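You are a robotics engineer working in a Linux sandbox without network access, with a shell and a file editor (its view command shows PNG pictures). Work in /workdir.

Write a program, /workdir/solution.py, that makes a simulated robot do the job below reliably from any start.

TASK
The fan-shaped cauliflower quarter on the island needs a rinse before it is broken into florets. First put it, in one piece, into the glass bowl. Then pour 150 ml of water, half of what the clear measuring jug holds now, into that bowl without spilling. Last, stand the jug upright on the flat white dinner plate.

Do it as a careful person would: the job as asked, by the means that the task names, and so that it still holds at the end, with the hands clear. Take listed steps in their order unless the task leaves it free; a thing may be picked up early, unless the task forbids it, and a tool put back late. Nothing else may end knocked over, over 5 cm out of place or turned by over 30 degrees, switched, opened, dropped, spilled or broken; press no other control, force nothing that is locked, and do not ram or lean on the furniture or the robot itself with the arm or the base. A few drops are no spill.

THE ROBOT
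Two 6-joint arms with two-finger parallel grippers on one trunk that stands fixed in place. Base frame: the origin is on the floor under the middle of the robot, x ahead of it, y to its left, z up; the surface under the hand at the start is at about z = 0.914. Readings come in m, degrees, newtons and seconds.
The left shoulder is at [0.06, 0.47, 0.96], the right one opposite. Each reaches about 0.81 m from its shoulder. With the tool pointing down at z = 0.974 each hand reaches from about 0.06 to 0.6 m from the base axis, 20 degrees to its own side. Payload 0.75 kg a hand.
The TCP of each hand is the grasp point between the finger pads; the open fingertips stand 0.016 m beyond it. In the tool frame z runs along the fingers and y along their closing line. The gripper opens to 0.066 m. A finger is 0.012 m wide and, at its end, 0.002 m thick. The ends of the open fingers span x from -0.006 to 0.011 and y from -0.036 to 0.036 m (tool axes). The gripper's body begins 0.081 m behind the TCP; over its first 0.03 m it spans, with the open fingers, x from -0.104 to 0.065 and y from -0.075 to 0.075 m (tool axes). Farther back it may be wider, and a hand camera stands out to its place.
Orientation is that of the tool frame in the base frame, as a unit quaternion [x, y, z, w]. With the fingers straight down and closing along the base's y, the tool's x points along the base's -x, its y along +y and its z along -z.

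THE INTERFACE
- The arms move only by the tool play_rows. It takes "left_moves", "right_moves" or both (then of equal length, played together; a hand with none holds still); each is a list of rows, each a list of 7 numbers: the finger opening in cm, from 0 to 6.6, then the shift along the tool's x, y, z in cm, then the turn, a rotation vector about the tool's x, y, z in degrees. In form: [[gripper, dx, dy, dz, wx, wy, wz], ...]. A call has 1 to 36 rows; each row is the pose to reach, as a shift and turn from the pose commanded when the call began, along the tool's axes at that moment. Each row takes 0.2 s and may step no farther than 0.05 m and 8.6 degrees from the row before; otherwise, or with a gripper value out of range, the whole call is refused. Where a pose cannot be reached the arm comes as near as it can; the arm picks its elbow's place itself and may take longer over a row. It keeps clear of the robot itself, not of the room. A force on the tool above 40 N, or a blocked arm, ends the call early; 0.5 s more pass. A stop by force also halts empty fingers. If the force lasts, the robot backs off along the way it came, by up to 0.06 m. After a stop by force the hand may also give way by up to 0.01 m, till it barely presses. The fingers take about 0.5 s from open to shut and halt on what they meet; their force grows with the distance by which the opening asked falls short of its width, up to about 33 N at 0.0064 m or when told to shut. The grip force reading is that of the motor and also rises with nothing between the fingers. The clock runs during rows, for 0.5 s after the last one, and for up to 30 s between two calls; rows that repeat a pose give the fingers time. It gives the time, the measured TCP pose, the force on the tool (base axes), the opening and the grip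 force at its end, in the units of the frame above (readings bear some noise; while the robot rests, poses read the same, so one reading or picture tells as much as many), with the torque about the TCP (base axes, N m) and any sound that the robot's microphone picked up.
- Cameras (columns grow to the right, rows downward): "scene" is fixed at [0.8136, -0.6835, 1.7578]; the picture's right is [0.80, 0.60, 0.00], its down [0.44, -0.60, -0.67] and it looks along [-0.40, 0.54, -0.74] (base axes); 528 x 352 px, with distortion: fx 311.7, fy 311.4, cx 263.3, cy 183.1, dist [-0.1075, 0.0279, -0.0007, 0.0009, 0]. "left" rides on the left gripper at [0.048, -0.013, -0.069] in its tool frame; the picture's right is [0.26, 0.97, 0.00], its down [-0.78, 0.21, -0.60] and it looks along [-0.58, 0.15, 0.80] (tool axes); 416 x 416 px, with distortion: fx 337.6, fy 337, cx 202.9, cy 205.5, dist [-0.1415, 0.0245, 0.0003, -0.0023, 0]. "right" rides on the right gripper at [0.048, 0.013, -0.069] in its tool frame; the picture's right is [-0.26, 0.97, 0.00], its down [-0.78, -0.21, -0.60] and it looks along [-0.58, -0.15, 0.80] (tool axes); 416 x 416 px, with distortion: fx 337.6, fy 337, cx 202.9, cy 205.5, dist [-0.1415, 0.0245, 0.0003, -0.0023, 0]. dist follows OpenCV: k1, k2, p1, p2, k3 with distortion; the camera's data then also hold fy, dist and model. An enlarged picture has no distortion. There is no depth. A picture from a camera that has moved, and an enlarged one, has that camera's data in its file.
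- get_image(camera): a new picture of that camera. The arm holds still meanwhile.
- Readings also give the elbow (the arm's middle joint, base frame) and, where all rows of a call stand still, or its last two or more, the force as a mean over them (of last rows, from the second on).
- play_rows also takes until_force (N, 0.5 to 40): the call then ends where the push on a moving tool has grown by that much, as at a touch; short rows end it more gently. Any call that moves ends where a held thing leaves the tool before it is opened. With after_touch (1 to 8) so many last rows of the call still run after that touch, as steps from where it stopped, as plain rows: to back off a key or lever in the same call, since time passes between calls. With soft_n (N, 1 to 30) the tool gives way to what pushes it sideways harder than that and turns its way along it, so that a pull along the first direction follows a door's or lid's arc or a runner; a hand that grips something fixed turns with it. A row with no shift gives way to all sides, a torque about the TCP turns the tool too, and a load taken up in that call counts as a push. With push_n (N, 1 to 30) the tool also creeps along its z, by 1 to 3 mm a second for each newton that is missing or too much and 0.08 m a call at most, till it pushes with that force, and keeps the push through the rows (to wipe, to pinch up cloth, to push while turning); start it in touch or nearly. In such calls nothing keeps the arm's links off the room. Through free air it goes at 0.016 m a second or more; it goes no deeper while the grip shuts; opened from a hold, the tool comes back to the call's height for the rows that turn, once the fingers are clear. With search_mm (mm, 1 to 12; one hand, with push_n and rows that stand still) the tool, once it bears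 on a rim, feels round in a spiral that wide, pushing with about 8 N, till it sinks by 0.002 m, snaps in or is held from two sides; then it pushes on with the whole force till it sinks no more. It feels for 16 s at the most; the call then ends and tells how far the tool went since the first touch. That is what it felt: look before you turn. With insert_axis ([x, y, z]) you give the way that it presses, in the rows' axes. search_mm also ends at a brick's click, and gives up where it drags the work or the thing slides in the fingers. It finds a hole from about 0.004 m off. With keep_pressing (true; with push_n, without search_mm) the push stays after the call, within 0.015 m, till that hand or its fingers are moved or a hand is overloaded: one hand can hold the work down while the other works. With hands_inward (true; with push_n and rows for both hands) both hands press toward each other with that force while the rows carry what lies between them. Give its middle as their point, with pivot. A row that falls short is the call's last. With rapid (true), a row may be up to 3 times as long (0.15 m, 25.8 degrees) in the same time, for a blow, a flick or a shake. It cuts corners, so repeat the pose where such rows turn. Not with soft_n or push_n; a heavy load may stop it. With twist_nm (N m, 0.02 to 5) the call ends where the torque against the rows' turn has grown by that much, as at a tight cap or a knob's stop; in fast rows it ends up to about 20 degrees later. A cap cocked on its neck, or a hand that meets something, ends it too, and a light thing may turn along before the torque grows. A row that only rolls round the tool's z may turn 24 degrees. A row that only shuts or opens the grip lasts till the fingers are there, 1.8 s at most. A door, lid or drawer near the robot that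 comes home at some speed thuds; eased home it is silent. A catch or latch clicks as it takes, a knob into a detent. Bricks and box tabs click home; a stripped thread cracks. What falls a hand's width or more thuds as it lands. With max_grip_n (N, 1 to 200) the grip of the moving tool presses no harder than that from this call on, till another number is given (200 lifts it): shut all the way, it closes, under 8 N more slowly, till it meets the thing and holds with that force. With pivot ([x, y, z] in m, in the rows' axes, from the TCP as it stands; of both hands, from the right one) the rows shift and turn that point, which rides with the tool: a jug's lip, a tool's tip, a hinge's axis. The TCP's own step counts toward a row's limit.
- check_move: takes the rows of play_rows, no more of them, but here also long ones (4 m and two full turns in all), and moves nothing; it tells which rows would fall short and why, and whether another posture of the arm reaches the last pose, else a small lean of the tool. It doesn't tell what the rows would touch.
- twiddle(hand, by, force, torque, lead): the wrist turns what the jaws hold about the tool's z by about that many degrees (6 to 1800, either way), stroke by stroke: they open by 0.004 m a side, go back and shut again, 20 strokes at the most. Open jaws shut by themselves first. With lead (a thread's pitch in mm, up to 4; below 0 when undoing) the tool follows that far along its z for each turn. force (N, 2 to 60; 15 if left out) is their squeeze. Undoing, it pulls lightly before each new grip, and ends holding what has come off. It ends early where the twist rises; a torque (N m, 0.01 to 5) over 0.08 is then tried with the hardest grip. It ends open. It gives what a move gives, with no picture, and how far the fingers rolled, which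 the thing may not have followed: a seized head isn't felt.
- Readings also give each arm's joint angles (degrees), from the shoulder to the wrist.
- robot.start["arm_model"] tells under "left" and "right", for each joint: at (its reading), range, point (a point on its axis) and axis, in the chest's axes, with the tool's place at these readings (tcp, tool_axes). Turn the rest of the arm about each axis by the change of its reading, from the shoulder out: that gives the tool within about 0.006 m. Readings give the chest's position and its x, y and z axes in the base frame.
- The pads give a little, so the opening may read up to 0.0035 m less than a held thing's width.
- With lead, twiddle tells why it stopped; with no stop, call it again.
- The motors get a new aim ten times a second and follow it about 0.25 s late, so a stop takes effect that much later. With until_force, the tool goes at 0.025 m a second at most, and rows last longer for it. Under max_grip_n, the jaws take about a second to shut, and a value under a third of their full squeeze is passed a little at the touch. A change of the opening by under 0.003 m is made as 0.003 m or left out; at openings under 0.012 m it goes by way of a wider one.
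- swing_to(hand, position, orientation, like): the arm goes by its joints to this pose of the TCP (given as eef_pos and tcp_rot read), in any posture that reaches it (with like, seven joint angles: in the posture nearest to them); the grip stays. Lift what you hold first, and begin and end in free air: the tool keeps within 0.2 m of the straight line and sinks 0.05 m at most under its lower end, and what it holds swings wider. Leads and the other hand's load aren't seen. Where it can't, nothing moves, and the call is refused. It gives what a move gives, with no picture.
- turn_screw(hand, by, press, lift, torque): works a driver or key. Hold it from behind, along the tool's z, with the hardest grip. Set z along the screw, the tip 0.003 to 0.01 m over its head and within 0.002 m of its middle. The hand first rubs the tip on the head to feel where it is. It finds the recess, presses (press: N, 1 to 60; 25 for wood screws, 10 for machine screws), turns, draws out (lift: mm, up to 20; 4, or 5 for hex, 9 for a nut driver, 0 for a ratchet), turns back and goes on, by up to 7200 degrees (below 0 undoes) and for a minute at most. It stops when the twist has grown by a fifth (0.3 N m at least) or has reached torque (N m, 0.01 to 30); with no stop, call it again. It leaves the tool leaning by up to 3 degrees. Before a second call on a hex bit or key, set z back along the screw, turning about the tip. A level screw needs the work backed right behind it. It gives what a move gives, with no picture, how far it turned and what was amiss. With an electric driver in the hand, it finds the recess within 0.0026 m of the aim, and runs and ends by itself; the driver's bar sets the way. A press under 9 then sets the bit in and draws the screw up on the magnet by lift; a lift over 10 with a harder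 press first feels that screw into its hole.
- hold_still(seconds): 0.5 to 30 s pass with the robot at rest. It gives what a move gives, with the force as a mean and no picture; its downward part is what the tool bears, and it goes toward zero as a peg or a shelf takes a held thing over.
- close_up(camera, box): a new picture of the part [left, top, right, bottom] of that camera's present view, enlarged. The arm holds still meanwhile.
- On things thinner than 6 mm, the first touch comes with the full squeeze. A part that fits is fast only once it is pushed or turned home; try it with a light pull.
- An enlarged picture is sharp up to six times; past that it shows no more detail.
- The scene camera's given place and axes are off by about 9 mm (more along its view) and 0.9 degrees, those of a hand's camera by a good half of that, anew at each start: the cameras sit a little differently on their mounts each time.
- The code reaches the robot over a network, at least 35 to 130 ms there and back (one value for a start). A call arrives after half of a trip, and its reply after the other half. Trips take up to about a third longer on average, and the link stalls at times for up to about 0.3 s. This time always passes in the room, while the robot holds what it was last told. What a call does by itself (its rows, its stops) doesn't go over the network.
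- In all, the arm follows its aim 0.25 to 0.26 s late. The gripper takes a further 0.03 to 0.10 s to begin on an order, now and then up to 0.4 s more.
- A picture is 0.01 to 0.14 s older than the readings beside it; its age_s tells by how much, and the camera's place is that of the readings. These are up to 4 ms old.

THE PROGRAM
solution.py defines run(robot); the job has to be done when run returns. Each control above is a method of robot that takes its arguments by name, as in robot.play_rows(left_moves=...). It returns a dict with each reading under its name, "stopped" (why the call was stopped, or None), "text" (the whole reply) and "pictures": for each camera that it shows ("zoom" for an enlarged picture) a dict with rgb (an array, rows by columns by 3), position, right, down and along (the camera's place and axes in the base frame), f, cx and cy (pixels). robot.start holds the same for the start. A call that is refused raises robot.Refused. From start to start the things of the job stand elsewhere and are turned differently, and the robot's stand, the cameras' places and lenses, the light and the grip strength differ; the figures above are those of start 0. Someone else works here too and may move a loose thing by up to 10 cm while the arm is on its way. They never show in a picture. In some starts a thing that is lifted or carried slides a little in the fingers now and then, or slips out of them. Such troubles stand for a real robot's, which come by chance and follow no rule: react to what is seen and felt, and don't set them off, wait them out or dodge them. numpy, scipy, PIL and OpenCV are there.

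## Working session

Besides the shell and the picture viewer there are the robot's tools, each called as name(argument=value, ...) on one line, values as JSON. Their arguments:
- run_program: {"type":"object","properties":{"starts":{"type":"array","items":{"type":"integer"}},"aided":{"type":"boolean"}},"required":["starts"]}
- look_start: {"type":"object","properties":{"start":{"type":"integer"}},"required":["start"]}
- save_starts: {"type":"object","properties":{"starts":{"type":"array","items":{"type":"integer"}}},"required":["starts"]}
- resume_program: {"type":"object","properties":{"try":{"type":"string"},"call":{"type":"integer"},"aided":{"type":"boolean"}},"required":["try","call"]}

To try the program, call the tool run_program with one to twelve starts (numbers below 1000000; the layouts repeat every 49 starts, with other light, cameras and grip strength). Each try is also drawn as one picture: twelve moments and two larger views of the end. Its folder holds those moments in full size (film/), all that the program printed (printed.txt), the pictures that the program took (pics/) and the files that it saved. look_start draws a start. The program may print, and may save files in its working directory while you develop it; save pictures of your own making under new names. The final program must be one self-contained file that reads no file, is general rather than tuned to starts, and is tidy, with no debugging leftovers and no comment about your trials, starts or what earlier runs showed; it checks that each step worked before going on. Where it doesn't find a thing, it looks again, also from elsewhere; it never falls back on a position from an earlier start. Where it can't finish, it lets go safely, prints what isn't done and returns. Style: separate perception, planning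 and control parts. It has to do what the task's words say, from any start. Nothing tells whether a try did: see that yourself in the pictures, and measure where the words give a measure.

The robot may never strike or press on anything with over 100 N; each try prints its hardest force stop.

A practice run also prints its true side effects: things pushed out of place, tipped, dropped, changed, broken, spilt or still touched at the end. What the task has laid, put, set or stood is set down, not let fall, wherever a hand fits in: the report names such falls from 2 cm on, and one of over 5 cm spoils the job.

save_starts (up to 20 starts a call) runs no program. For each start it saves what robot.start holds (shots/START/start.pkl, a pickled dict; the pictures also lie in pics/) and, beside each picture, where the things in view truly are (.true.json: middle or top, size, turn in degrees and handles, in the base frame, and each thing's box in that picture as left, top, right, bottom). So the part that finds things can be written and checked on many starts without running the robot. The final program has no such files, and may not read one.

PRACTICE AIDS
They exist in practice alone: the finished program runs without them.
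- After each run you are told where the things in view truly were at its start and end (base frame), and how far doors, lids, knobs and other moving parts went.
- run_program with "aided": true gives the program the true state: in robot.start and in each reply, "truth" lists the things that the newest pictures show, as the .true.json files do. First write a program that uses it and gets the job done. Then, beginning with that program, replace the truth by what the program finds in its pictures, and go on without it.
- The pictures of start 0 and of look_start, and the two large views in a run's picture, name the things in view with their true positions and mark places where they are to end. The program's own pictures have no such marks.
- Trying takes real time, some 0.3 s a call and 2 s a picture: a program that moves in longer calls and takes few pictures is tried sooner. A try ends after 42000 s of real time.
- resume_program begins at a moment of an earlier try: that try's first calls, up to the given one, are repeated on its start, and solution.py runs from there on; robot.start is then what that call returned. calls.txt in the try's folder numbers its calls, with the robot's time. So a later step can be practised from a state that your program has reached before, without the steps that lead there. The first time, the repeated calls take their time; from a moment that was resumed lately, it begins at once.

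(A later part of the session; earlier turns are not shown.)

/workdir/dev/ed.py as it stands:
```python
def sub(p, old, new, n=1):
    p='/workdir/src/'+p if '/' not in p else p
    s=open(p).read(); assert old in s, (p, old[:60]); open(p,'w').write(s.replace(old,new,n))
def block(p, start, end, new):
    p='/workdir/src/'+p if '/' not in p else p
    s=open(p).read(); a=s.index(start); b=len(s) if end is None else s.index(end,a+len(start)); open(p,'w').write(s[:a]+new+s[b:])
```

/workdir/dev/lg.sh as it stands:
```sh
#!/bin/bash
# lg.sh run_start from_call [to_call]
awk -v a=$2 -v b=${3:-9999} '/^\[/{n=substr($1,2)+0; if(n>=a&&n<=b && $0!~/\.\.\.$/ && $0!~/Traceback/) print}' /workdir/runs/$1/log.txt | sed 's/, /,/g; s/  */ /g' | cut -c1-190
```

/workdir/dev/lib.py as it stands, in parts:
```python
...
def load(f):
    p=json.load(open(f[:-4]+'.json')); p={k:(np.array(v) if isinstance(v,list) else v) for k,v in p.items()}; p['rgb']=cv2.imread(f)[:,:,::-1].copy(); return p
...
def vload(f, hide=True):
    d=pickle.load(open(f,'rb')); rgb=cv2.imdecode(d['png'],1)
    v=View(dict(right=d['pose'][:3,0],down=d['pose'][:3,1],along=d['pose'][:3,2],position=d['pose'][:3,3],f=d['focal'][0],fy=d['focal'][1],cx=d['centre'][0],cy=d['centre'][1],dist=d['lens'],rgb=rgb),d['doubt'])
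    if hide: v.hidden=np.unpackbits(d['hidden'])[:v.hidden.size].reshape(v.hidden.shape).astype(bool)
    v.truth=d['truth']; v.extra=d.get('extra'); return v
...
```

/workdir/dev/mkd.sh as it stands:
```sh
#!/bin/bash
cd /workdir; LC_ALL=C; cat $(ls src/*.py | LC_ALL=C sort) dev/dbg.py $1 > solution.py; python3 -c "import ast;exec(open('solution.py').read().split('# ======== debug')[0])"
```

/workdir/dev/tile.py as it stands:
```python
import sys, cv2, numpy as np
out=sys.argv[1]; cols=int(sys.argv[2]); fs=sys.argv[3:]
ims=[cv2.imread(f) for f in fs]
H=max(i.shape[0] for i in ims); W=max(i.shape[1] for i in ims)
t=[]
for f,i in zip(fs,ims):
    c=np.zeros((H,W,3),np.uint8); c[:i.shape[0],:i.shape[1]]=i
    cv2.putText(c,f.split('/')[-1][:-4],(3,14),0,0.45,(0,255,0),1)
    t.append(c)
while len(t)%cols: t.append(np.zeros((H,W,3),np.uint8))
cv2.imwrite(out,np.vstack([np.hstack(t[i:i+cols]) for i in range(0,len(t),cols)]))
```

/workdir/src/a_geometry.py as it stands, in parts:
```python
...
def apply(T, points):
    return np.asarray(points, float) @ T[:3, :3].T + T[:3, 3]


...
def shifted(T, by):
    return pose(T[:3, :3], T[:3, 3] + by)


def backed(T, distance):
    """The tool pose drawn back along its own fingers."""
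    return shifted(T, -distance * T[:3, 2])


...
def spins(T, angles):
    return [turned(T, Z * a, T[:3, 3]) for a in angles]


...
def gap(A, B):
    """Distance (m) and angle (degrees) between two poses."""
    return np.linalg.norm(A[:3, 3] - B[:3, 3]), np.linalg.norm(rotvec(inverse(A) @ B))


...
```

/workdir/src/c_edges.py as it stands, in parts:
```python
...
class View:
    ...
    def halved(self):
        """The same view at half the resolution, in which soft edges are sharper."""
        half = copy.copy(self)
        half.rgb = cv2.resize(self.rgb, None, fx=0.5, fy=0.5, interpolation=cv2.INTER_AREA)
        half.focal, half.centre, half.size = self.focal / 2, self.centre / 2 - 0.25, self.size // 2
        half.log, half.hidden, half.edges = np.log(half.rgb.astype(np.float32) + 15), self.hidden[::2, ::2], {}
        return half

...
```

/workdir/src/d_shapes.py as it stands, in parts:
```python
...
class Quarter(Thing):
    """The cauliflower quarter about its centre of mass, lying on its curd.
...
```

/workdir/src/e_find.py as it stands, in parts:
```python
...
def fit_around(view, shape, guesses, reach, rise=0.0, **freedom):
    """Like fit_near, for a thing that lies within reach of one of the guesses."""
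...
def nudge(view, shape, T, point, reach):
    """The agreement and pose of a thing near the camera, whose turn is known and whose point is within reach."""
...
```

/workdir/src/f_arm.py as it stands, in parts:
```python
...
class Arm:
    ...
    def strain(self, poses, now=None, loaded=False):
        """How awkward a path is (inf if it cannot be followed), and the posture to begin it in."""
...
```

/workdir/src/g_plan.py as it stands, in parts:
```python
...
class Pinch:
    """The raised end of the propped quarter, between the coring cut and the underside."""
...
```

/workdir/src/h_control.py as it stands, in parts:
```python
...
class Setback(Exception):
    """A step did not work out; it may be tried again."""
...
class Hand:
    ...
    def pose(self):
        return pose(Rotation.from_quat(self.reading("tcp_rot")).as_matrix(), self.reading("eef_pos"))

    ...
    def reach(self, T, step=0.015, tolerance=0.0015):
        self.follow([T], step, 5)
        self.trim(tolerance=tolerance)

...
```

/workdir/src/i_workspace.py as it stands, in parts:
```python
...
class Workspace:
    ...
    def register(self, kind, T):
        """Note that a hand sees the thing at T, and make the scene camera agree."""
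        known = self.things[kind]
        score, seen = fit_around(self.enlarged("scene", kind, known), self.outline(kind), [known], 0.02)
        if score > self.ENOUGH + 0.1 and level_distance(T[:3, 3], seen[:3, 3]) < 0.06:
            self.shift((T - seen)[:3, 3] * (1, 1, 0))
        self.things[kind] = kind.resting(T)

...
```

View /workdir/runs/033_start47/film.png

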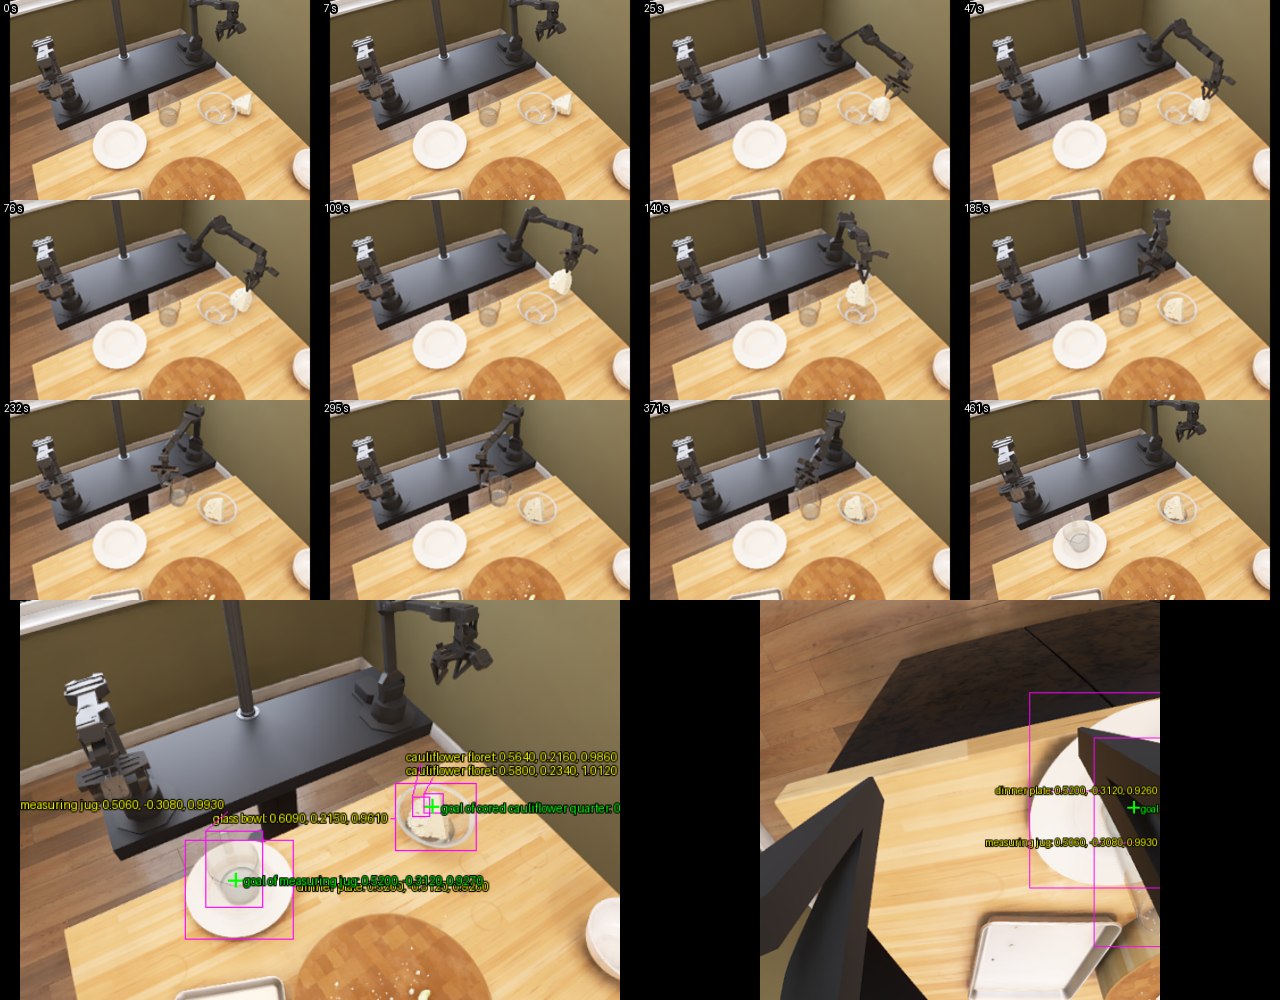

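```bash
cd /workdir && for s in 0 24 47; do dev/lg.sh 033_start$s 20 70 | grep 'l Quarter\|choose\|pinch' | head -6| cut -c1-140; done; ls runs/033_start14/o03*l.jpg runs/033_start24/o0[2-4]*l.jpg
```

```text
[29] choose Pinch left 0
[34] fit 034l Quarter 0.66 [0.555,0.293,0.963] yaw 4 tilt 52.2 d [2,-33,2] [-0.8,-0.2,-4.0]
[37] fit 037l Quarter 0.59 [0.557,0.296,0.963] yaw 4 tilt 52.5 d [2,3,0] [0.5,-0.8,-0.2]
[39] fit 039l Quarter 0.51 [0.558,0.297,0.963] yaw 3 tilt 52.5 d [0,1,0] [0.0,-0.0,-0.8]
[43] pinch ok t=56 w=0.0312 g=7.5 err=[-1,-1,-4] F=8 q=[4.0,24.0,70.0,35.0,79.0,-1.0] ([0.574,0.276,0.967],-102.0,53,0.92)
[30] choose Pinch left 8
[33] fit 033l Quarter 0.60 [0.608,0.392,0.961] yaw 5 tilt 53.0 d [9,-12,0] [1.5,-2.2,-6.1]
[36] fit 036l Quarter 0.55 [0.61,0.396,0.961] yaw 6 tilt 53.0 d [1,4,0] [0.1,-0.2,0.6]
[38] fit 038l Quarter 0.44 [0.61,0.398,0.961] yaw 5 tilt 52.9 d [1,2,0] [-0.0,-0.4,-0.4]
[44] pinch ok t=54 w=0.0306 g=8.9 err=[1,-1,-1] F=9 q=[-8.0,27.0,66.0,37.0,74.0,-9.0] ([0.627,0.377,0.966],-99.0,54,0.919)
[30] choose Pinch left 16
[33] fit 033l Quarter 0.51 [0.661,0.347,0.955] yaw 7 tilt 55.2 d [12,-12,-6] [4.7,-1.2,-6.0]
[36] fit 036l Quarter 0.48 [0.661,0.349,0.957] yaw 8 tilt 54.7 d [1,3,2] [-0.1,-1.3,1.5]
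[38] fit 038l Quarter 0.36 [0.659,0.351,0.958] yaw 7 tilt 55.1 d [-3,2,1] [0.0,1.3,-1.0]
[42] pinch ok t=54 w=0.0306 g=8.7 err=[2,-1,0] F=11 q=[0.0,31.0,60.0,32.0,63.0,-0.0] ([0.677,0.328,0.967],-99.0,53,0.92)
runs/033_start14/o032l.jpg
runs/033_start14/o035l.jpg
runs/033_start14/o037l.jpg
runs/033_start24/o033l.jpg
runs/033_start24/o036l.jpg
runs/033_start24/o038l.jpg
```

```bash
cd /workdir && python3 dev/tile.py view/a.png 4 runs/033_start14/o{032,035,037,054}l.jpg runs/033_start47/o{033,036,038}l.jpg runs/033_start0/o039l.jpg
```

```text
(no output)
```

View /workdir/view/a.png

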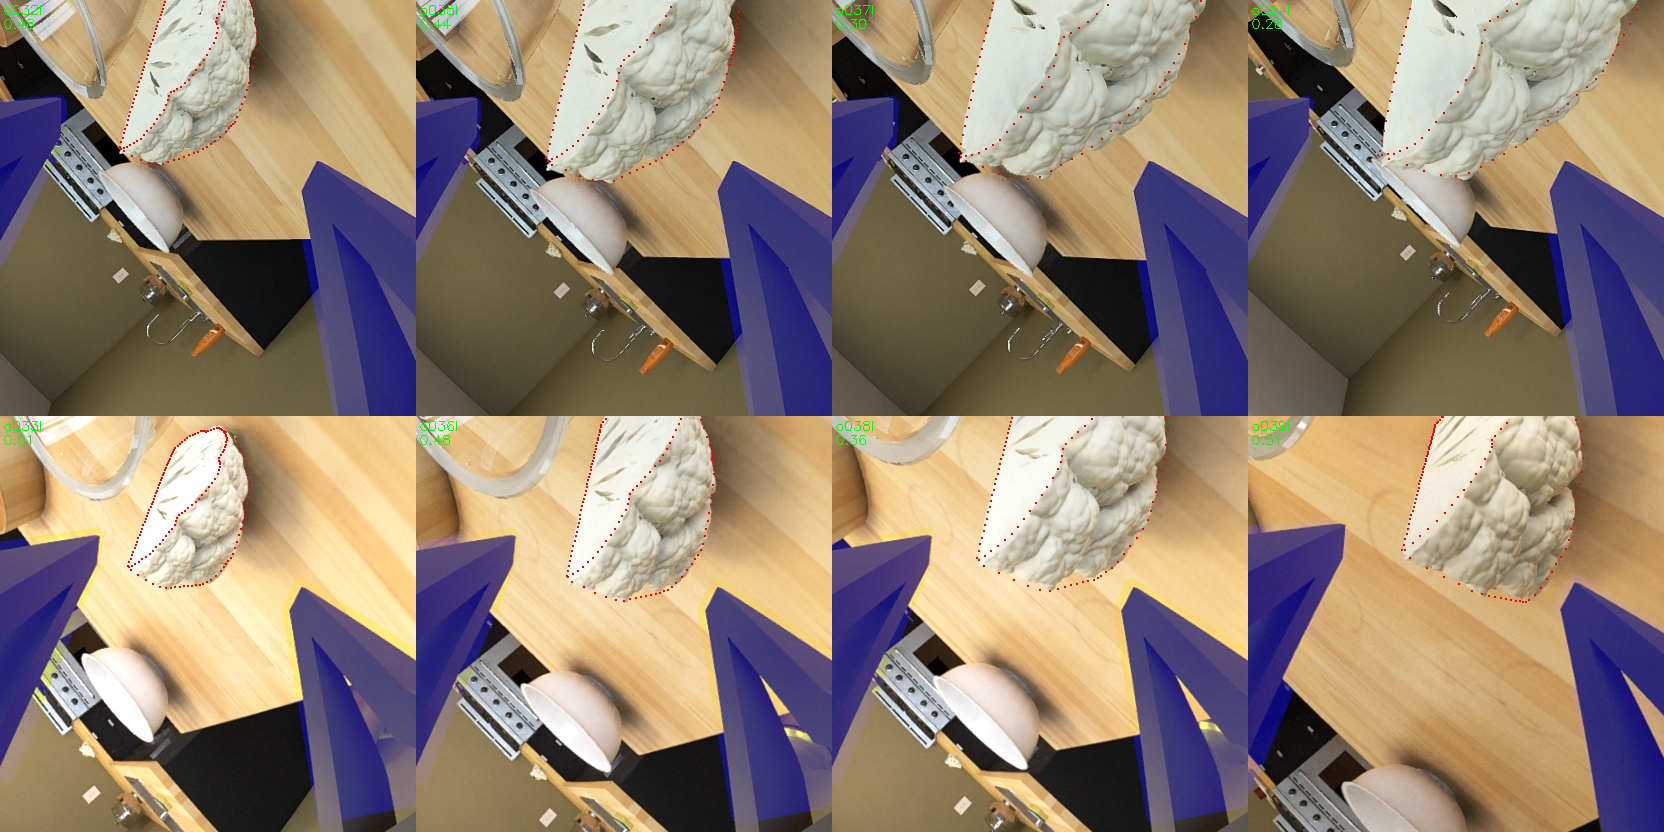

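```bash
cd /workdir && cat > /tmp/a.py <<'EOF'
exec(open('dev/lib.py').read())
import re
P=backed(Pinch.STRAIGHT,-.011)[:3,3]
for run in ['033_start14','033_start47','033_start24','033_start0','031_start22']:
    log=open(f'runs/{run}/log.txt').read(); tags=re.findall(r'fit (\d+l) Quarter \S+ \S+ \S+ \S+ yaw \S+ tilt 5',log)[:6]
    for i,t in enumerate(tags):
        v=vload(f'runs/{run}/v{t}.pkl'); name,g,r=pickle.load(open(f'runs/{run}/f{t}_1.pkl','rb'))
        if i%3==0: Q=r[1]; print(run,t,round(r[0],2),end=' | '); 
        if i%3:
            s,Q2=nudge(v.halved(),Quarter.outline,Q,P,.015); print(t,f'old {r[0]:.2f} new {s:.2f}',((apply(Q2,P)-apply(Q,P))*1000).round(),'vs old',((apply(Q2,P)-apply(r[1],P))*1000).round(1),round(gap(Q2,r[1])[1],1),end=' | ' if i%3==1 else '\n'); Q=Q2
            if i%3==2: print('    decoy',[round(nudge(v.halved(),Quarter.outline,shifted(Q,d),P,.015)[0],2) for d in (X*.05,-X*.05,Y*.05,-Y*.05)])
EOF
python3 /tmp/a.py
```

```text
033_start14 032l 0.48 | 035l old 0.44 new 0.55 [-1.  2.  0.] vs old [ 2.8 -0.2 -0.3] 1.5 | 037l old 0.30 new 0.42 [-0.  1.  0.] vs old [-7.4  1.2  0.7] 5.9
    decoy [np.float64(0.36), np.float64(0.2), np.float64(0.15), np.float64(0.13)]
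033_start14 049l 0.39 | 052l old 0.35 new 0.45 [-7.  1.  0.] vs old [-3.1 -0.4 -0.9] 2.1 | 054l old 0.28 new 0.37 [3. 2. 1.] vs old [0.2 0.5 0.9] 4.0
    decoy [np.float64(0.38), np.float64(0.07), np.float64(0.21), np.float64(0.1)]
033_start47 033l 0.51 | 036l old 0.48 new 0.63 [1. 3. 1.] vs old [ 1.9  0.  -0.8] 2.2 | 038l old 0.36 new 0.46 [-1.  1.  0.] vs old [ 1.6 -0.4 -1.4] 1.5
    decoy [np.float64(0.37), np.float64(0.2), np.float64(0.07), np.float64(0.16)]
033_start24 033l 0.6 | 036l old 0.55 new 0.69 [ 2.  4. -1.] vs old [ 1.4 -0.1 -0.8] 0.7 | 038l old 0.44 new 0.56 [ 0.  2. -1.] vs old [ 1.1 -0.5 -1.4] 1.4
    decoy [np.float64(0.48), np.float64(0.24), np.float64(0.11), np.float64(0.22)]
033_start0 034l 0.66 | 037l old 0.59 new 0.73 [ 2.  2. -2.] vs old [ 1.4 -0.6 -1.9] 0.8 | 039l old 0.51 new 0.62 [-0.  1.  1.] vs old [ 0.5 -0.6 -1.4] 0.8
    decoy [np.float64(0.32), np.float64(0.41), np.float64(0.2), np.float64(0.32)]
031_start22 038l 0.51 | 
```

```bash
cd /workdir && cat > /tmp/e.py <<'EOF'
exec(open('dev/ed.py').read())
block('j_job.py','        for stage, look in enumerate(looks):','            if not np.isfinite(hand.arm.strain([Q @ tool]','''        for stage, look in enumerate(looks):
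            hand.reach(Q @ tool @ pose(place=look), tolerance=0.005)
            view, before = space.cameras.view(hand.side), Q
            if stage == 0:
                score, Q = fit_around(view, Quarter.outline, spins(Q, (0, -10, 10)), 0.04, lean=4.0)
            else:
                score, Q = nudge(view.halved(), Quarter.outline, Q, tool[:3, 3], 0.012)
            if score < space.ENOUGH or stage and gap(Q @ tool, before @ tool)[0] > 0.018:
                raise Setback("the quarter is not where it was")
            if stage == 0:
                space.register(Quarter, Q)
''')
EOF
python3 /tmp/e.py; dev/mkd.sh
```

```text
(no output)
```

run_program(starts=[14,20,23,25,32,41], aided=true)

```text
start 14: the program ran to its end; ended at 300 s after 125 calls; force stops 16, the hardest at 40 N; side effects: floret a1 is still touched; picture: runs/034_start14/film.png
truly, at the start (base frame, m): cored cauliflower quarter middle [0.606, 0.331, 0.976], turned -90.0 degrees; glass bowl middle [0.652, 0.155, 0.961], turned 0.0 degrees; measuring jug middle [0.474, -0.071, 0.986], turned -87.0 degrees; dinner plate middle [0.51, -0.32, 0.926], turned -90.0 degrees; cauliflower floret middle [0.58, 0.381, 0.968], turned -90.0 degrees; cauliflower floret middle [0.565, 0.356, 0.947], turned -90.0 degrees; cauliflower floret middle [0.569, 0.316, 0.943], turned -90.0 degrees; cauliflower floret middle [0.587, 0.297, 0.954], turned -90.0 degrees; cauliflower floret middle [0.635, 0.313, 0.968], turned -90.0 degrees
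truly, at the end (base frame, m): cored cauliflower quarter middle [0.718, 0.171, 1.101], turned -101.0 degrees; glass bowl middle [0.652, 0.156, 0.961], turned -2.0 degrees; measuring jug middle [0.474, -0.071, 0.986], turned -87.0 degrees; dinner plate middle [0.51, -0.32, 0.926], turned -90.0 degrees; cauliflower floret middle [0.697, 0.205, 1.142], turned -101.0 degrees; cauliflower floret middle [0.674, 0.203, 1.115], turned -101.0 degrees; cauliflower floret middle [0.718, 0.216, 1.11], turned -101.0 degrees; cauliflower floret middle [0.672, 0.181, 1.08], turned -101.0 degrees; cauliflower floret middle [0.69, 0.164, 1.067], turned -101.0 degrees; cauliflower leaf middle [0.668, 0.163, 1.056], turned -101.0 degrees; white bowl middle [1.06, 0.35, 0.959], turned -90.0 degrees
Setback: the quarter is not to be seen in the hand.
110 row 3 (left hand): the force on the tool passed its limit a
111 row 4 (left hand): the force on the tool passed its limit a
112 row 3 (left hand): the force on the tool passed its limit a
113 row 3 (left hand): the force on the tool passed its limit a
Setback: stopped in row 3 (left hand): the force on the tool passed its limit at 40 N (the readings are from after the stop); the commanded pose is now the measured one.
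114 row 9 (left hand): the force on the tool passed its limit a
115 row 3 (left hand): the force on the tool passed its limit a
116 row 9 (left hand): the force on the tool passed its limit a
117 row 3 (left hand): the force on the tool passed its limit a
118 row 9 (left hand): the force on the tool passed its limit a
119 row 10 (left hand): the force on the tool passed its limit 
120 row 10 (left hand): the force on the tool passed its limit 
121 row 27 (left hand): the force on the tool passed its limit 
122 row 11 (left hand): the force on the tool passed its limit 
123 row 3 (left hand): the force on the tool passed its limit a
124 row 33 (left hand): the force on the tool passed its limit 
125 row 3 (left hand): the force on the tool passed its limit a
Not done: the quarter is not in the bowl, no water is poured and the jug is not on the plate.

start 20: the program ran to its end; ended at 657 s after 322 calls; force stops 0; side effects: none; picture: runs/034_start20/film.png
truly, at the start (base frame, m): cored cauliflower quarter middle [0.606, 0.231, 0.976], turned -90.0 degrees; glass bowl middle [0.467, 0.042, 0.961], turned -88.0 degrees; measuring jug middle [0.527, -0.178, 0.986], turned 99.0 degrees; dinner plate middle [0.51, -0.42, 0.926], turned -90.0 degrees; cauliflower floret middle [0.58, 0.281, 0.968], turned -90.0 degrees; cauliflower floret middle [0.565, 0.256, 0.947], turned -90.0 degrees; cauliflower floret middle [0.61, 0.266, 0.947], turned -90.0 degrees; cauliflower floret middle [0.569, 0.216, 0.943], turned -90.0 degrees; cauliflower floret middle [0.587, 0.197, 0.954], turned -90.0 degrees
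truly, at the end (base frame, m): cored cauliflower quarter middle [0.479, 0.036, 0.973], turned -89.0 degrees; glass bowl middle [0.467, 0.042, 0.961], turned -88.0 degrees; measuring jug middle [0.519, -0.432, 0.993], turned -57.0 degrees; dinner plate middle [0.51, -0.42, 0.926], turned -90.0 degrees
Setback: the quarter is not where it was.
[227] left 310 goal 160 next 64.4
[252] left 240 goal 160 next 68.2
[275] left 178 goal 160 next 69.5
[299] left 160 goal 160 next None

start 23: the program ran to its end; ended at 495 s after 327 calls; force stops 0; side effects: none; picture: runs/034_start23/film.png
truly, at the start (base frame, m): cored cauliflower quarter middle [0.506, 0.231, 0.976], turned -90.0 degrees; glass bowl middle [0.459, 0.065, 0.961], turned -90.0 degrees; measuring jug middle [0.444, -0.158, 0.986], turned -113.0 degrees; dinner plate middle [0.367, -0.432, 0.926], turned 86.0 degrees; cauliflower floret middle [0.48, 0.281, 0.968], turned -90.0 degrees; cauliflower floret middle [0.465, 0.256, 0.947], turned -90.0 degrees; cauliflower floret middle [0.51, 0.266, 0.947], turned -90.0 degrees; cauliflower floret middle [0.469, 0.216, 0.943], turned -90.0 degrees; cauliflower floret middle [0.487, 0.197, 0.954], turned -90.0 degrees; cauliflower floret middle [0.525, 0.229, 0.942], turned -90.0 degrees; cauliflower floret middle [0.535, 0.213, 0.968], turned -90.0 degrees
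truly, at the end (base frame, m): glass bowl middle [0.459, 0.065, 0.961], turned -90.0 degrees; measuring jug middle [0.352, -0.42, 0.993], turned 160.0 degrees; dinner plate middle [0.367, -0.432, 0.926], turned 86.0 degrees; cauliflower floret middle [0.446, 0.081, 1.012], turned -77.0 degrees; cauliflower floret middle [0.466, 0.096, 0.98], turned -77.0 degrees
[204] left 300 goal 150 next 65.0
[218] left 279 goal 150 next 70.5
[233] left 182 goal 150 next 72.6
[250] left 162 goal 150 next 73.4
[264] left 144 goal 150 next None

start 25: the program ran to its end; ended at 127 s after 96 calls; force stops 0; side effects: none; picture: runs/034_start25/film.png
truly, at the start (base frame, m): cored cauliflower quarter middle [0.606, 0.381, 0.976], turned -90.0 degrees; glass bowl middle [0.574, 0.203, 0.961], turned -90.0 degrees; measuring jug middle [0.442, -0.009, 0.986], turned 90.0 degrees; dinner plate middle [0.51, -0.27, 0.926], turned -90.0 degrees; cauliflower leaf middle [0.569, 0.335, 0.943], turned -90.0 degrees; cauliflower floret middle [0.587, 0.347, 0.954], turned -90.0 degrees; cauliflower floret middle [0.569, 0.366, 0.943], turned -90.0 degrees; cauliflower floret middle [0.565, 0.406, 0.947], turned -90.0 degrees; cauliflower floret middle [0.58, 0.431, 0.968], turned -90.0 degrees
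truly, at the end (base frame, m): cored cauliflower quarter middle [0.676, 0.302, 0.976], turned -45.0 degrees; glass bowl middle [0.582, 0.193, 0.961], turned -105.0 degrees; measuring jug middle [0.442, -0.009, 0.986], turned 90.0 degrees; dinner plate middle [0.51, -0.27, 0.926], turned -90.0 degrees; cauliflower floret middle [0.622, 0.318, 0.968], turned -45.0 degrees; cauliflower floret middle [0.629, 0.29, 0.947], turned -45.0 degrees
Setback: the quarter is not where it was.
Setback: no hand can get at the quarter's narrow end.
Setback: no hand can get at the quarter's narrow end.
Setback: no hand can get at the quarter's narrow end.
Setback: no hand can get at the quarter's narrow end.
Setback: no hand can get at the quarter's narrow end.
Setback: no hand can get at the quarter's narrow end.
Setback: no hand can get at the quarter's narrow end.
Setback: no hand can get at the quarter's narrow end.
Setback: no hand can get at the quarter's narrow end.
Not done: the quarter is not in the bowl, no water is poured and the jug is not on the plate.

start 32: the program ran to its end; ended at 761 s after 460 calls; force stops 0; side effects: none; picture: runs/034_start32/film.png
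truly, at the start (base frame, m): cored cauliflower quarter middle [0.606, 0.381, 0.976], turned -90.0 degrees; glass bowl middle [0.559, 0.215, 0.961], turned -90.0 degrees; measuring jug middle [0.453, 0.009, 0.986], turned 19.0 degrees; dinner plate middle [0.48, -0.266, 0.926], turned 5.0 degrees; cauliflower floret middle [0.58, 0.431, 0.968], turned -90.0 degrees; cauliflower floret middle [0.565, 0.406, 0.947], turned -90.0 degrees; cauliflower floret middle [0.569, 0.366, 0.943], turned -90.0 degrees; cauliflower leaf middle [0.569, 0.335, 0.943], turned -90.0 degrees; cauliflower floret middle [0.587, 0.347, 0.954], turned -90.0 degrees; cauliflower floret middle [0.61, 0.416, 0.947], turned -90.0 degrees; cauliflower floret middle [0.625, 0.379, 0.942], turned -90.0 degrees; cauliflower floret middle [0.635, 0.363, 0.968], turned -90.0 degrees
truly, at the end (base frame, m): glass bowl middle [0.56, 0.215, 0.961], turned -90.0 degrees; measuring jug middle [0.467, -0.26, 0.993], turned 159.0 degrees; dinner plate middle [0.48, -0.266, 0.926], turned 5.0 degrees; cauliflower floret middle [0.517, 0.25, 1.005], turned -61.0 degrees; cauliflower floret middle [0.539, 0.263, 0.974], turned -61.0 degrees; cauliflower floret middle [0.506, 0.231, 0.977], turned -61.0 degrees; cauliflower floret middle [0.565, 0.246, 0.949], turned -61.0 degrees; cauliflower floret middle [0.59, 0.23, 0.96], turned -61.0 degrees; cauliflower floret middle [0.552, 0.197, 0.948], turned -61.0 degrees
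Setback: the fingers did not meet the quarter's narrow end.
[293] left 321 goal 171 next 63.6
[310] left 304 goal 171 next 69.2
[327] left 222 goal 171 next 72.1
[344] left 171 goal 171 next None

start 41: the program ran to its end; ended at 546 s after 298 calls; force stops 0; side effects: none; picture: runs/034_start41/film.png
truly, at the start (base frame, m): cored cauliflower quarter middle [0.606, 0.331, 0.976], turned -90.0 degrees; glass bowl middle [0.559, 0.165, 0.961], turned -90.0 degrees; measuring jug middle [0.563, -0.041, 0.986], turned 90.0 degrees; dinner plate middle [0.477, -0.335, 0.926], turned -1.0 degrees; cauliflower leaf middle [0.569, 0.285, 0.943], turned -90.0 degrees; cauliflower floret middle [0.587, 0.297, 0.954], turned -90.0 degrees; cauliflower floret middle [0.569, 0.316, 0.943], turned -90.0 degrees; cauliflower floret middle [0.565, 0.356, 0.947], turned -90.0 degrees; cauliflower floret middle [0.58, 0.381, 0.968], turned -90.0 degrees; cauliflower floret middle [0.635, 0.313, 0.968], turned -90.0 degrees
truly, at the end (base frame, m): glass bowl middle [0.559, 0.165, 0.961], turned -90.0 degrees; measuring jug middle [0.462, -0.333, 0.993], turned -175.0 degrees; dinner plate middle [0.477, -0.335, 0.926], turned -1.0 degrees; cauliflower floret middle [0.541, 0.179, 1.013], turned -74.0 degrees; cauliflower floret middle [0.522, 0.166, 0.986], turned -74.0 degrees; cauliflower floret middle [0.554, 0.137, 0.939], turned -74.0 degrees
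[194] left 307 goal 157 next 64.5
[211] left 242 goal 157 next 68.5
[228] left 163 goal 157 next None
```

```bash
cd /workdir; dev/lg.sh 034_start25 10 60 | grep -v 'Plate' | cut -c1-150 | head -40; echo; dev/lg.sh 034_start14 28 112 | grep -v '   >' | cut -c1-150 | head -30
```

```text
[10] fit 010s Bowl 0.73 [0.583,0.193,0.9] yaw 0 tilt 0.8 d [0,1,-14] [-0.4,-0.7,0.2]
[11] pale 0.25
[11] done ok t=0 False ([0.606,0.381,0.976],-90.0,0,0.959)
[12] fit 012s Quarter 0.65 [0.612,0.356,0.954] yaw -0 tilt 1.5 d [0,0,2] [-0.0,-0.1,-0.0]
[12] choose Cradle left 0
[14] > ([0.606,0.381,0.976],-90.0,0,0.959) err [1,0,-1]
[15] > ([0.606,0.381,0.976],-90.0,0,0.959) err [1,1,-2]
[16] fit 016l Quarter 0.48 [0.629,0.353,0.932] yaw -12 tilt 4.7 d [17,-3,-20] [-3.2,-0.7,-12.1]
[17] fit 017s Quarter 0.66 [0.612,0.355,0.954] yaw -0 tilt 1.6 d [0,-1,2] [-0.0,-0.1,-0.0]
[18] > ([0.606,0.381,0.976],-90.0,0,0.959) err [0,0,-2]
[19] fit 019l Quarter 0.53 [0.618,0.343,0.949] yaw -12 tilt 5.0 d [-12,-10,16] [-0.3,1.3,0.4]
[19] prop_up SETBACK the quarter is not where it was
[19] step SETBACK the quarter is not where it was
[30] recover ok t=63 True ([0.606,0.381,0.976],-90.0,0,0.959)
[31] fit 031s Bowl 0.73 [0.6,0.191,0.901] yaw 1 tilt 0.9 d [0,-1,-13] [-0.5,-0.7,0.6]
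[32] pale 0.23
[32] done ok t=63 False ([0.606,0.381,0.976],-90.0,0,0.959)
[33] fit 033s Quarter 0.65 [0.63,0.353,0.954] yaw -0 tilt 1.5 d [0,0,2] [3.2,0.7,12.1]
[33] choose Cradle left 0
[35] > ([0.606,0.381,0.976],-90.0,0,0.959) err [2,1,1]
[36] > ([0.606,0.381,0.976],-90.0,0,0.959) err [2,0,-2]
[37] fit 037l Quarter 0.47 [0.616,0.319,0.937] yaw 14 tilt 2.3 d [-13,-34,-15] [1.4,3.3,14.6]
[38] fit 038s Quarter 0.66 [0.629,0.353,0.954] yaw -0 tilt 1.6 d [0,0,2] [-0.0,-0.1,-0.0]
[39] > ([0.606,0.374,0.976],-82.0,0,0.959) err [0,3,0]
[40] fit 040l Quarter 0.54 [0.621,0.319,0.941] yaw 15 tilt 1.5 d [4,-1,3] [1.3,-3.1,0.2]
[41] > ([0.637,0.342,0.981],-71.0,28,0.948) err [4,3,5]
[42] > ([0.632,0.342,0.982],-69.0,33,0.944) err [0,-1,-1]
[43] > ([0.681,0.3,0.975],-45.0,5,0.954) err [-4,-3,-6]
[44] > ([0.676,0.302,0.976],-45.0,0,0.959) err [1,-1,-2]
[45] > ([0.676,0.302,0.976],-45.0,0,0.959) err [1,-1,-1]
[46] > ([0.676,0.302,0.976],-45.0,0,0.959) err [1,2,-1]
[47] > ([0.676,0.302,0.976],-45.0,0,0.959) err [1,2,-1]
[48] > ([0.676,0.302,0.976],-45.0,0,0.959) err [0,1,-3]
[49] prop_up ok t=92 ([0.676,0.302,0.976],-45.0,0,0.959)
[49] step ok t=92 ([0.676,0.302,0.976],-45.0,0,0.959)
[50] fit 050s Bowl 0.67 [0.594,0.15,0.899] yaw 1 tilt 0.7 d [7,-8,-15] [-0.4,-0.6,0.6]
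[51] pale 0.2
[51] done ok t=92 False ([0.676,0.302,0.976],-45.0,0,0.959)
[52] fit 052s Quarter 0.52 [0.681,0.239,0.952] yaw 45 tilt 1.9 d [39,-46,-9] [-37.0,-42.5,27.1]
[52] prop_up SETBACK no hand can get at the quarter's narrow end

[28] pale 0.42
[28] done ok t=33 False ([0.627,0.278,0.967],-98.0,53,0.92)
[29] fit 029s Quarter 0.65 [0.59,0.308,0.979] yaw 13 tilt 52.2 d [-14,10,18] [-3.3,1.2,6.8]
[29] choose Pinch left 32
[32] fit 032l Quarter 0.49 [0.611,0.294,0.957] yaw 9 tilt 54.3 d [21,-14,-4] [2.6,-1.0,-4.3]
[33] fit 033s Quarter 0.62 [0.605,0.301,0.957] yaw 12 tilt 51.9 d [15,-7,-4] [-0.4,0.2,-0.1]
[35] fit 035l Quarter 0.54 [0.608,0.296,0.957] yaw 9 tilt 54.6 d [-3,2,0] [0.1,0.6,0.2]
[37] fit 037l Quarter 0.41 [0.608,0.298,0.957] yaw 9 tilt 54.7 d [-1,1,0] [0.1,-0.1,0.1]
[41] pinch ok t=51 w=0.0306 g=9.4 err=[2,0,1] F=4 q=[10.0,13.0,94.0,32.0,27.0,3.0] ([0.627,0.278,0.966],-99.0,54,0.919)
[42] fit 042s Bowl 0.78 [0.653,0.148,0.909] yaw 1 tilt 0.5 d [0,0,-5] [-0.5,0.1,1.0]
[51] fit 051s Bowl 0.65 [0.653,0.148,0.908] yaw 0 tilt 0.4 d [1,0,-6] [-0.4,0.3,0.4]
[52] fit 052s Bowl 0.65 [0.654,0.148,0.908] yaw 0 tilt 0.4 d [0,0,-6] [-0.4,0.3,0.3]
[53] fit 053s Quarter 0.43 [0.61,0.116,1.067] yaw 32 tilt 49.7 d [-30,-47,-23] [0.5,-9.3,13.7]
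[58] fit 058s Bowl 0.62 [0.653,0.149,0.91] yaw 0 tilt 0.3 d [-1,1,-4] [-0.3,0.0,0.2]
[59] fit 059s Bowl 0.63 [0.653,0.149,0.91] yaw 0 tilt 0.3 d [0,0,-4] [-0.3,0.1,0.2]
[60] fit 060s Quarter 0.17 [0.663,0.194,1.113] yaw 20 tilt 49.9 d [-8,-9,23] [-0.6,-7.8,1.5]
[60] lower SETBACK the quarter is not to be seen in the hand
[60] move_into_bowl SETBACK the quarter is not to be seen in the hand
[60] step SETBACK the quarter is not to be seen in the hand
[75] recover ok t=181 True ([0.619,0.28,0.967],-102.0,53,0.92)
[76] fit 076s Bowl 0.78 [0.653,0.148,0.909] yaw 1 tilt 0.5 d [0,-1,-5] [-0.4,0.1,1.0]
[77] pale 0.42
[77] done ok t=181 False ([0.619,0.28,0.967],-102.0,53,0.92)
[78] fit 078s Quarter 0.63 [0.59,0.305,0.978] yaw 8 tilt 52.4 d [-20,10,17] [-2.4,1.0,-0.3]
[78] choose Pinch left 40
[81] fit 081l Quarter 0.43 [0.607,0.295,0.956] yaw 3 tilt 54.6 d [17,-10,-5] [2.5,-0.3,-5.6]
[82] fit 082s Quarter 0.61 [0.602,0.299,0.961] yaw 8 tilt 52.0 d [12,-6,0] [-0.4,0.1,-0.1]
[84] fit 084l Quarter 0.46 [0.602,0.298,0.957] yaw 3 tilt 54.7 d [-5,3,2] [-0.2,0.8,0.1]
[86] fit 086l Quarter 0.36 [0.602,0.298,0.957] yaw 2 tilt 54.3 d [0,1,0] [-0.5,0.3,-0.5]
[92] pinch ok t=202 w=0.0302 g=8.9 err=[0,-1,2] F=13 q=[9.0,11.0,100.0,49.0,23.0,-17.0] ([0.62,0.28,0.966],-103.0,55,0.919)
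```

```bash
cd /workdir && dev/lg.sh 034_start20 10 80 | grep -v 'Plate\|Bowl\|pale\|done\|step' | cut -c1-140 | head -28; echo; dev/lg.sh 034_start32 10 80 | grep -v 'Plate\|Bowl\|pale\|done\|step\|   >' | cut -c1-140 | head -24
```

```text
[12] fit 012s Quarter 0.68 [0.585,0.256,0.955] yaw -0 tilt 1.0 d [0,0,3] [-0.0,0.0,-0.0]
[12] choose Cradle left 0
[14] > ([0.606,0.231,0.976],-90.0,0,0.959) err [1,1,-2]
[15] fit 015l Quarter 0.66 [0.613,0.269,0.969] yaw 2 tilt 3.1 d [28,13,17] [0.4,2.5,2.3]
[16] fit 016s Quarter 0.67 [0.585,0.256,0.954] yaw 0 tilt 1.1 d [0,0,2] [-0.1,0.1,0.2]
[17] > ([0.606,0.231,0.976],-90.0,0,0.959) err [-2,2,-3]
[18] fit 018l Quarter 0.77 [0.612,0.253,0.968] yaw 6 tilt 3.5 d [-1,-16,-1] [-2.5,-1.4,3.8]
[18] prop_up SETBACK the quarter is not where it was
[24] recover ok t=25 True ([0.606,0.231,0.976],-90.0,0,0.959)
[27] fit 027s Quarter 0.68 [0.612,0.269,0.955] yaw 0 tilt 1.0 d [0,0,3] [-0.3,-2.4,-2.2]
[27] choose Cradle left 0
[29] > ([0.606,0.231,0.976],-90.0,0,0.959) err [1,0,-2]
[30] fit 030l Quarter 0.68 [0.616,0.253,0.97] yaw 7 tilt 3.3 d [3,-15,18] [-2.0,1.1,6.6]
[31] fit 031s Quarter 0.68 [0.613,0.269,0.954] yaw 0 tilt 1.1 d [0,0,2] [-0.1,0.1,0.1]
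[32] > ([0.606,0.231,0.976],-90.0,0,0.959) err [-1,-1,-2]
[33] fit 033l Quarter 0.75 [0.61,0.253,0.967] yaw 6 tilt 4.0 d [-5,0,-3] [-1.1,-1.1,-0.1]
[34] > ([0.607,0.229,0.976],-88.0,1,0.958) err [0,1,0]
[35] > ([0.628,0.177,0.967],-98.0,53,0.92) err [1,0,1]
[36] > ([0.628,0.177,0.967],-98.0,53,0.92) err [1,-1,2]
[37] > ([0.628,0.177,0.967],-98.0,53,0.92) err [2,0,2]
[38] > ([0.628,0.177,0.967],-98.0,53,0.92) err [2,0,2]
[39] > ([0.628,0.177,0.967],-98.0,53,0.92) err [0,0,-1]
[40] prop_up ok t=47 ([0.628,0.177,0.967],-98.0,53,0.92)
[43] fit 043s Quarter 0.56 [0.628,0.216,0.97] yaw 12 tilt 53.1 d [0,-2,9] [3.8,-0.7,-1.5]
[43] choose Pinch left 8
[48] fit 048l Quarter 0.55 [0.616,0.195,0.974] yaw 14 tilt 48.8 d [-12,-20,13] [-5.4,0.9,3.0]
[49] fit 049s Quarter 0.54 [0.623,0.218,0.978] yaw 13 tilt 52.8 d [-5,3,17] [-0.1,-0.5,0.6]
[51] fit 051l Quarter 0.67 [0.614,0.195,0.972] yaw 13 tilt 49.1 d [-1,0,-2] [-0.2,1.1,-0.3]

[12] fit 012s Quarter 0.71 [0.617,0.401,0.938] yaw 0 tilt 0.8 d [0,0,-14] [0.1,0.0,0.0]
[12] choose Cradle left 0
[14] > ([0.606,0.381,0.976],-90.0,0,0.959) err [0,1,-4]
[15] fit 015l Quarter 0.66 [0.6,0.393,0.974] yaw 3 tilt 4.3 d [-17,-9,22] [-3.0,2.9,2.4]
[16] fit 016s Quarter 0.71 [0.617,0.401,0.938] yaw 0 tilt 1.1 d [0,0,-14] [-0.2,-0.2,0.0]
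[17] > ([0.606,0.381,0.976],-90.0,0,0.959) err [0,1,-1]
[18] fit 018l Quarter 0.75 [0.601,0.397,0.97] yaw -1 tilt 4.6 d [1,4,-4] [0.2,0.7,-3.5]
[19] > ([0.606,0.381,0.976],-90.0,0,0.959) err [1,-1,-4]
[20] > ([0.606,0.381,0.976],-90.0,0,0.959) err [0,0,0]
[21] > ([0.627,0.328,0.967],-97.0,53,0.92) err [-1,0,-1]
[22] > ([0.627,0.328,0.967],-97.0,53,0.92) err [-1,0,0]
[23] > ([0.627,0.328,0.967],-97.0,53,0.92) err [-3,0,-1]
[24] > ([0.627,0.328,0.967],-97.0,53,0.92) err [-3,0,0]
[25] > ([0.627,0.328,0.967],-97.0,53,0.92) err [-1,-1,2]
[26] prop_up ok t=32 ([0.627,0.328,0.967],-97.0,53,0.92)
[29] fit 029s Quarter 0.62 [0.613,0.352,0.943] yaw 12 tilt 53.2 d [-1,-7,-18] [3.6,-3.8,5.5]
[29] choose Pinch left 8
[32] fit 032l Quarter 0.56 [0.602,0.338,0.963] yaw 30 tilt 50.1 d [-10,-15,2] [-2.3,-2.0,19.1]
[33] fit 033s Quarter 0.62 [0.613,0.352,0.944] yaw 12 tilt 53.0 d [0,0,-17] [-0.0,-0.3,0.1]
[35] fit 035l Quarter 0.38 [0.603,0.338,0.956] yaw 32 tilt 52.3 d [1,0,-7] [2.2,0.8,0.6]
[37] fit 037l Quarter 0.35 [0.598,0.339,0.961] yaw 31 tilt 51.9 d [-5,1,5] [-0.5,0.1,-0.9]
[42] pinch SETBACK the fingers did not meet the quarter's narrow end
[42] move_into_bowl SETBACK the fingers did not meet the quarter's narrow end
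[49] recover ok t=62 True ([0.619,0.381,0.976],-82.0,0,0.959)
```

```bash
cd /workdir && python3 dev/tile.py view/a.png 4 runs/034_start25/o{016,037,040}l.jpg runs/034_start20/o015l.jpg runs/034_start32/o{032,035}l.jpg runs/034_start14/o{053,060}s.jpg && python3 -c "
import cv2;i=cv2.imread('view/a.png');cv2.imwrite('view/a.png',cv2.resize(i,None,fx=.8,fy=.8,interpolation=cv2.INTER_AREA))"
```

```text
(no output)
```

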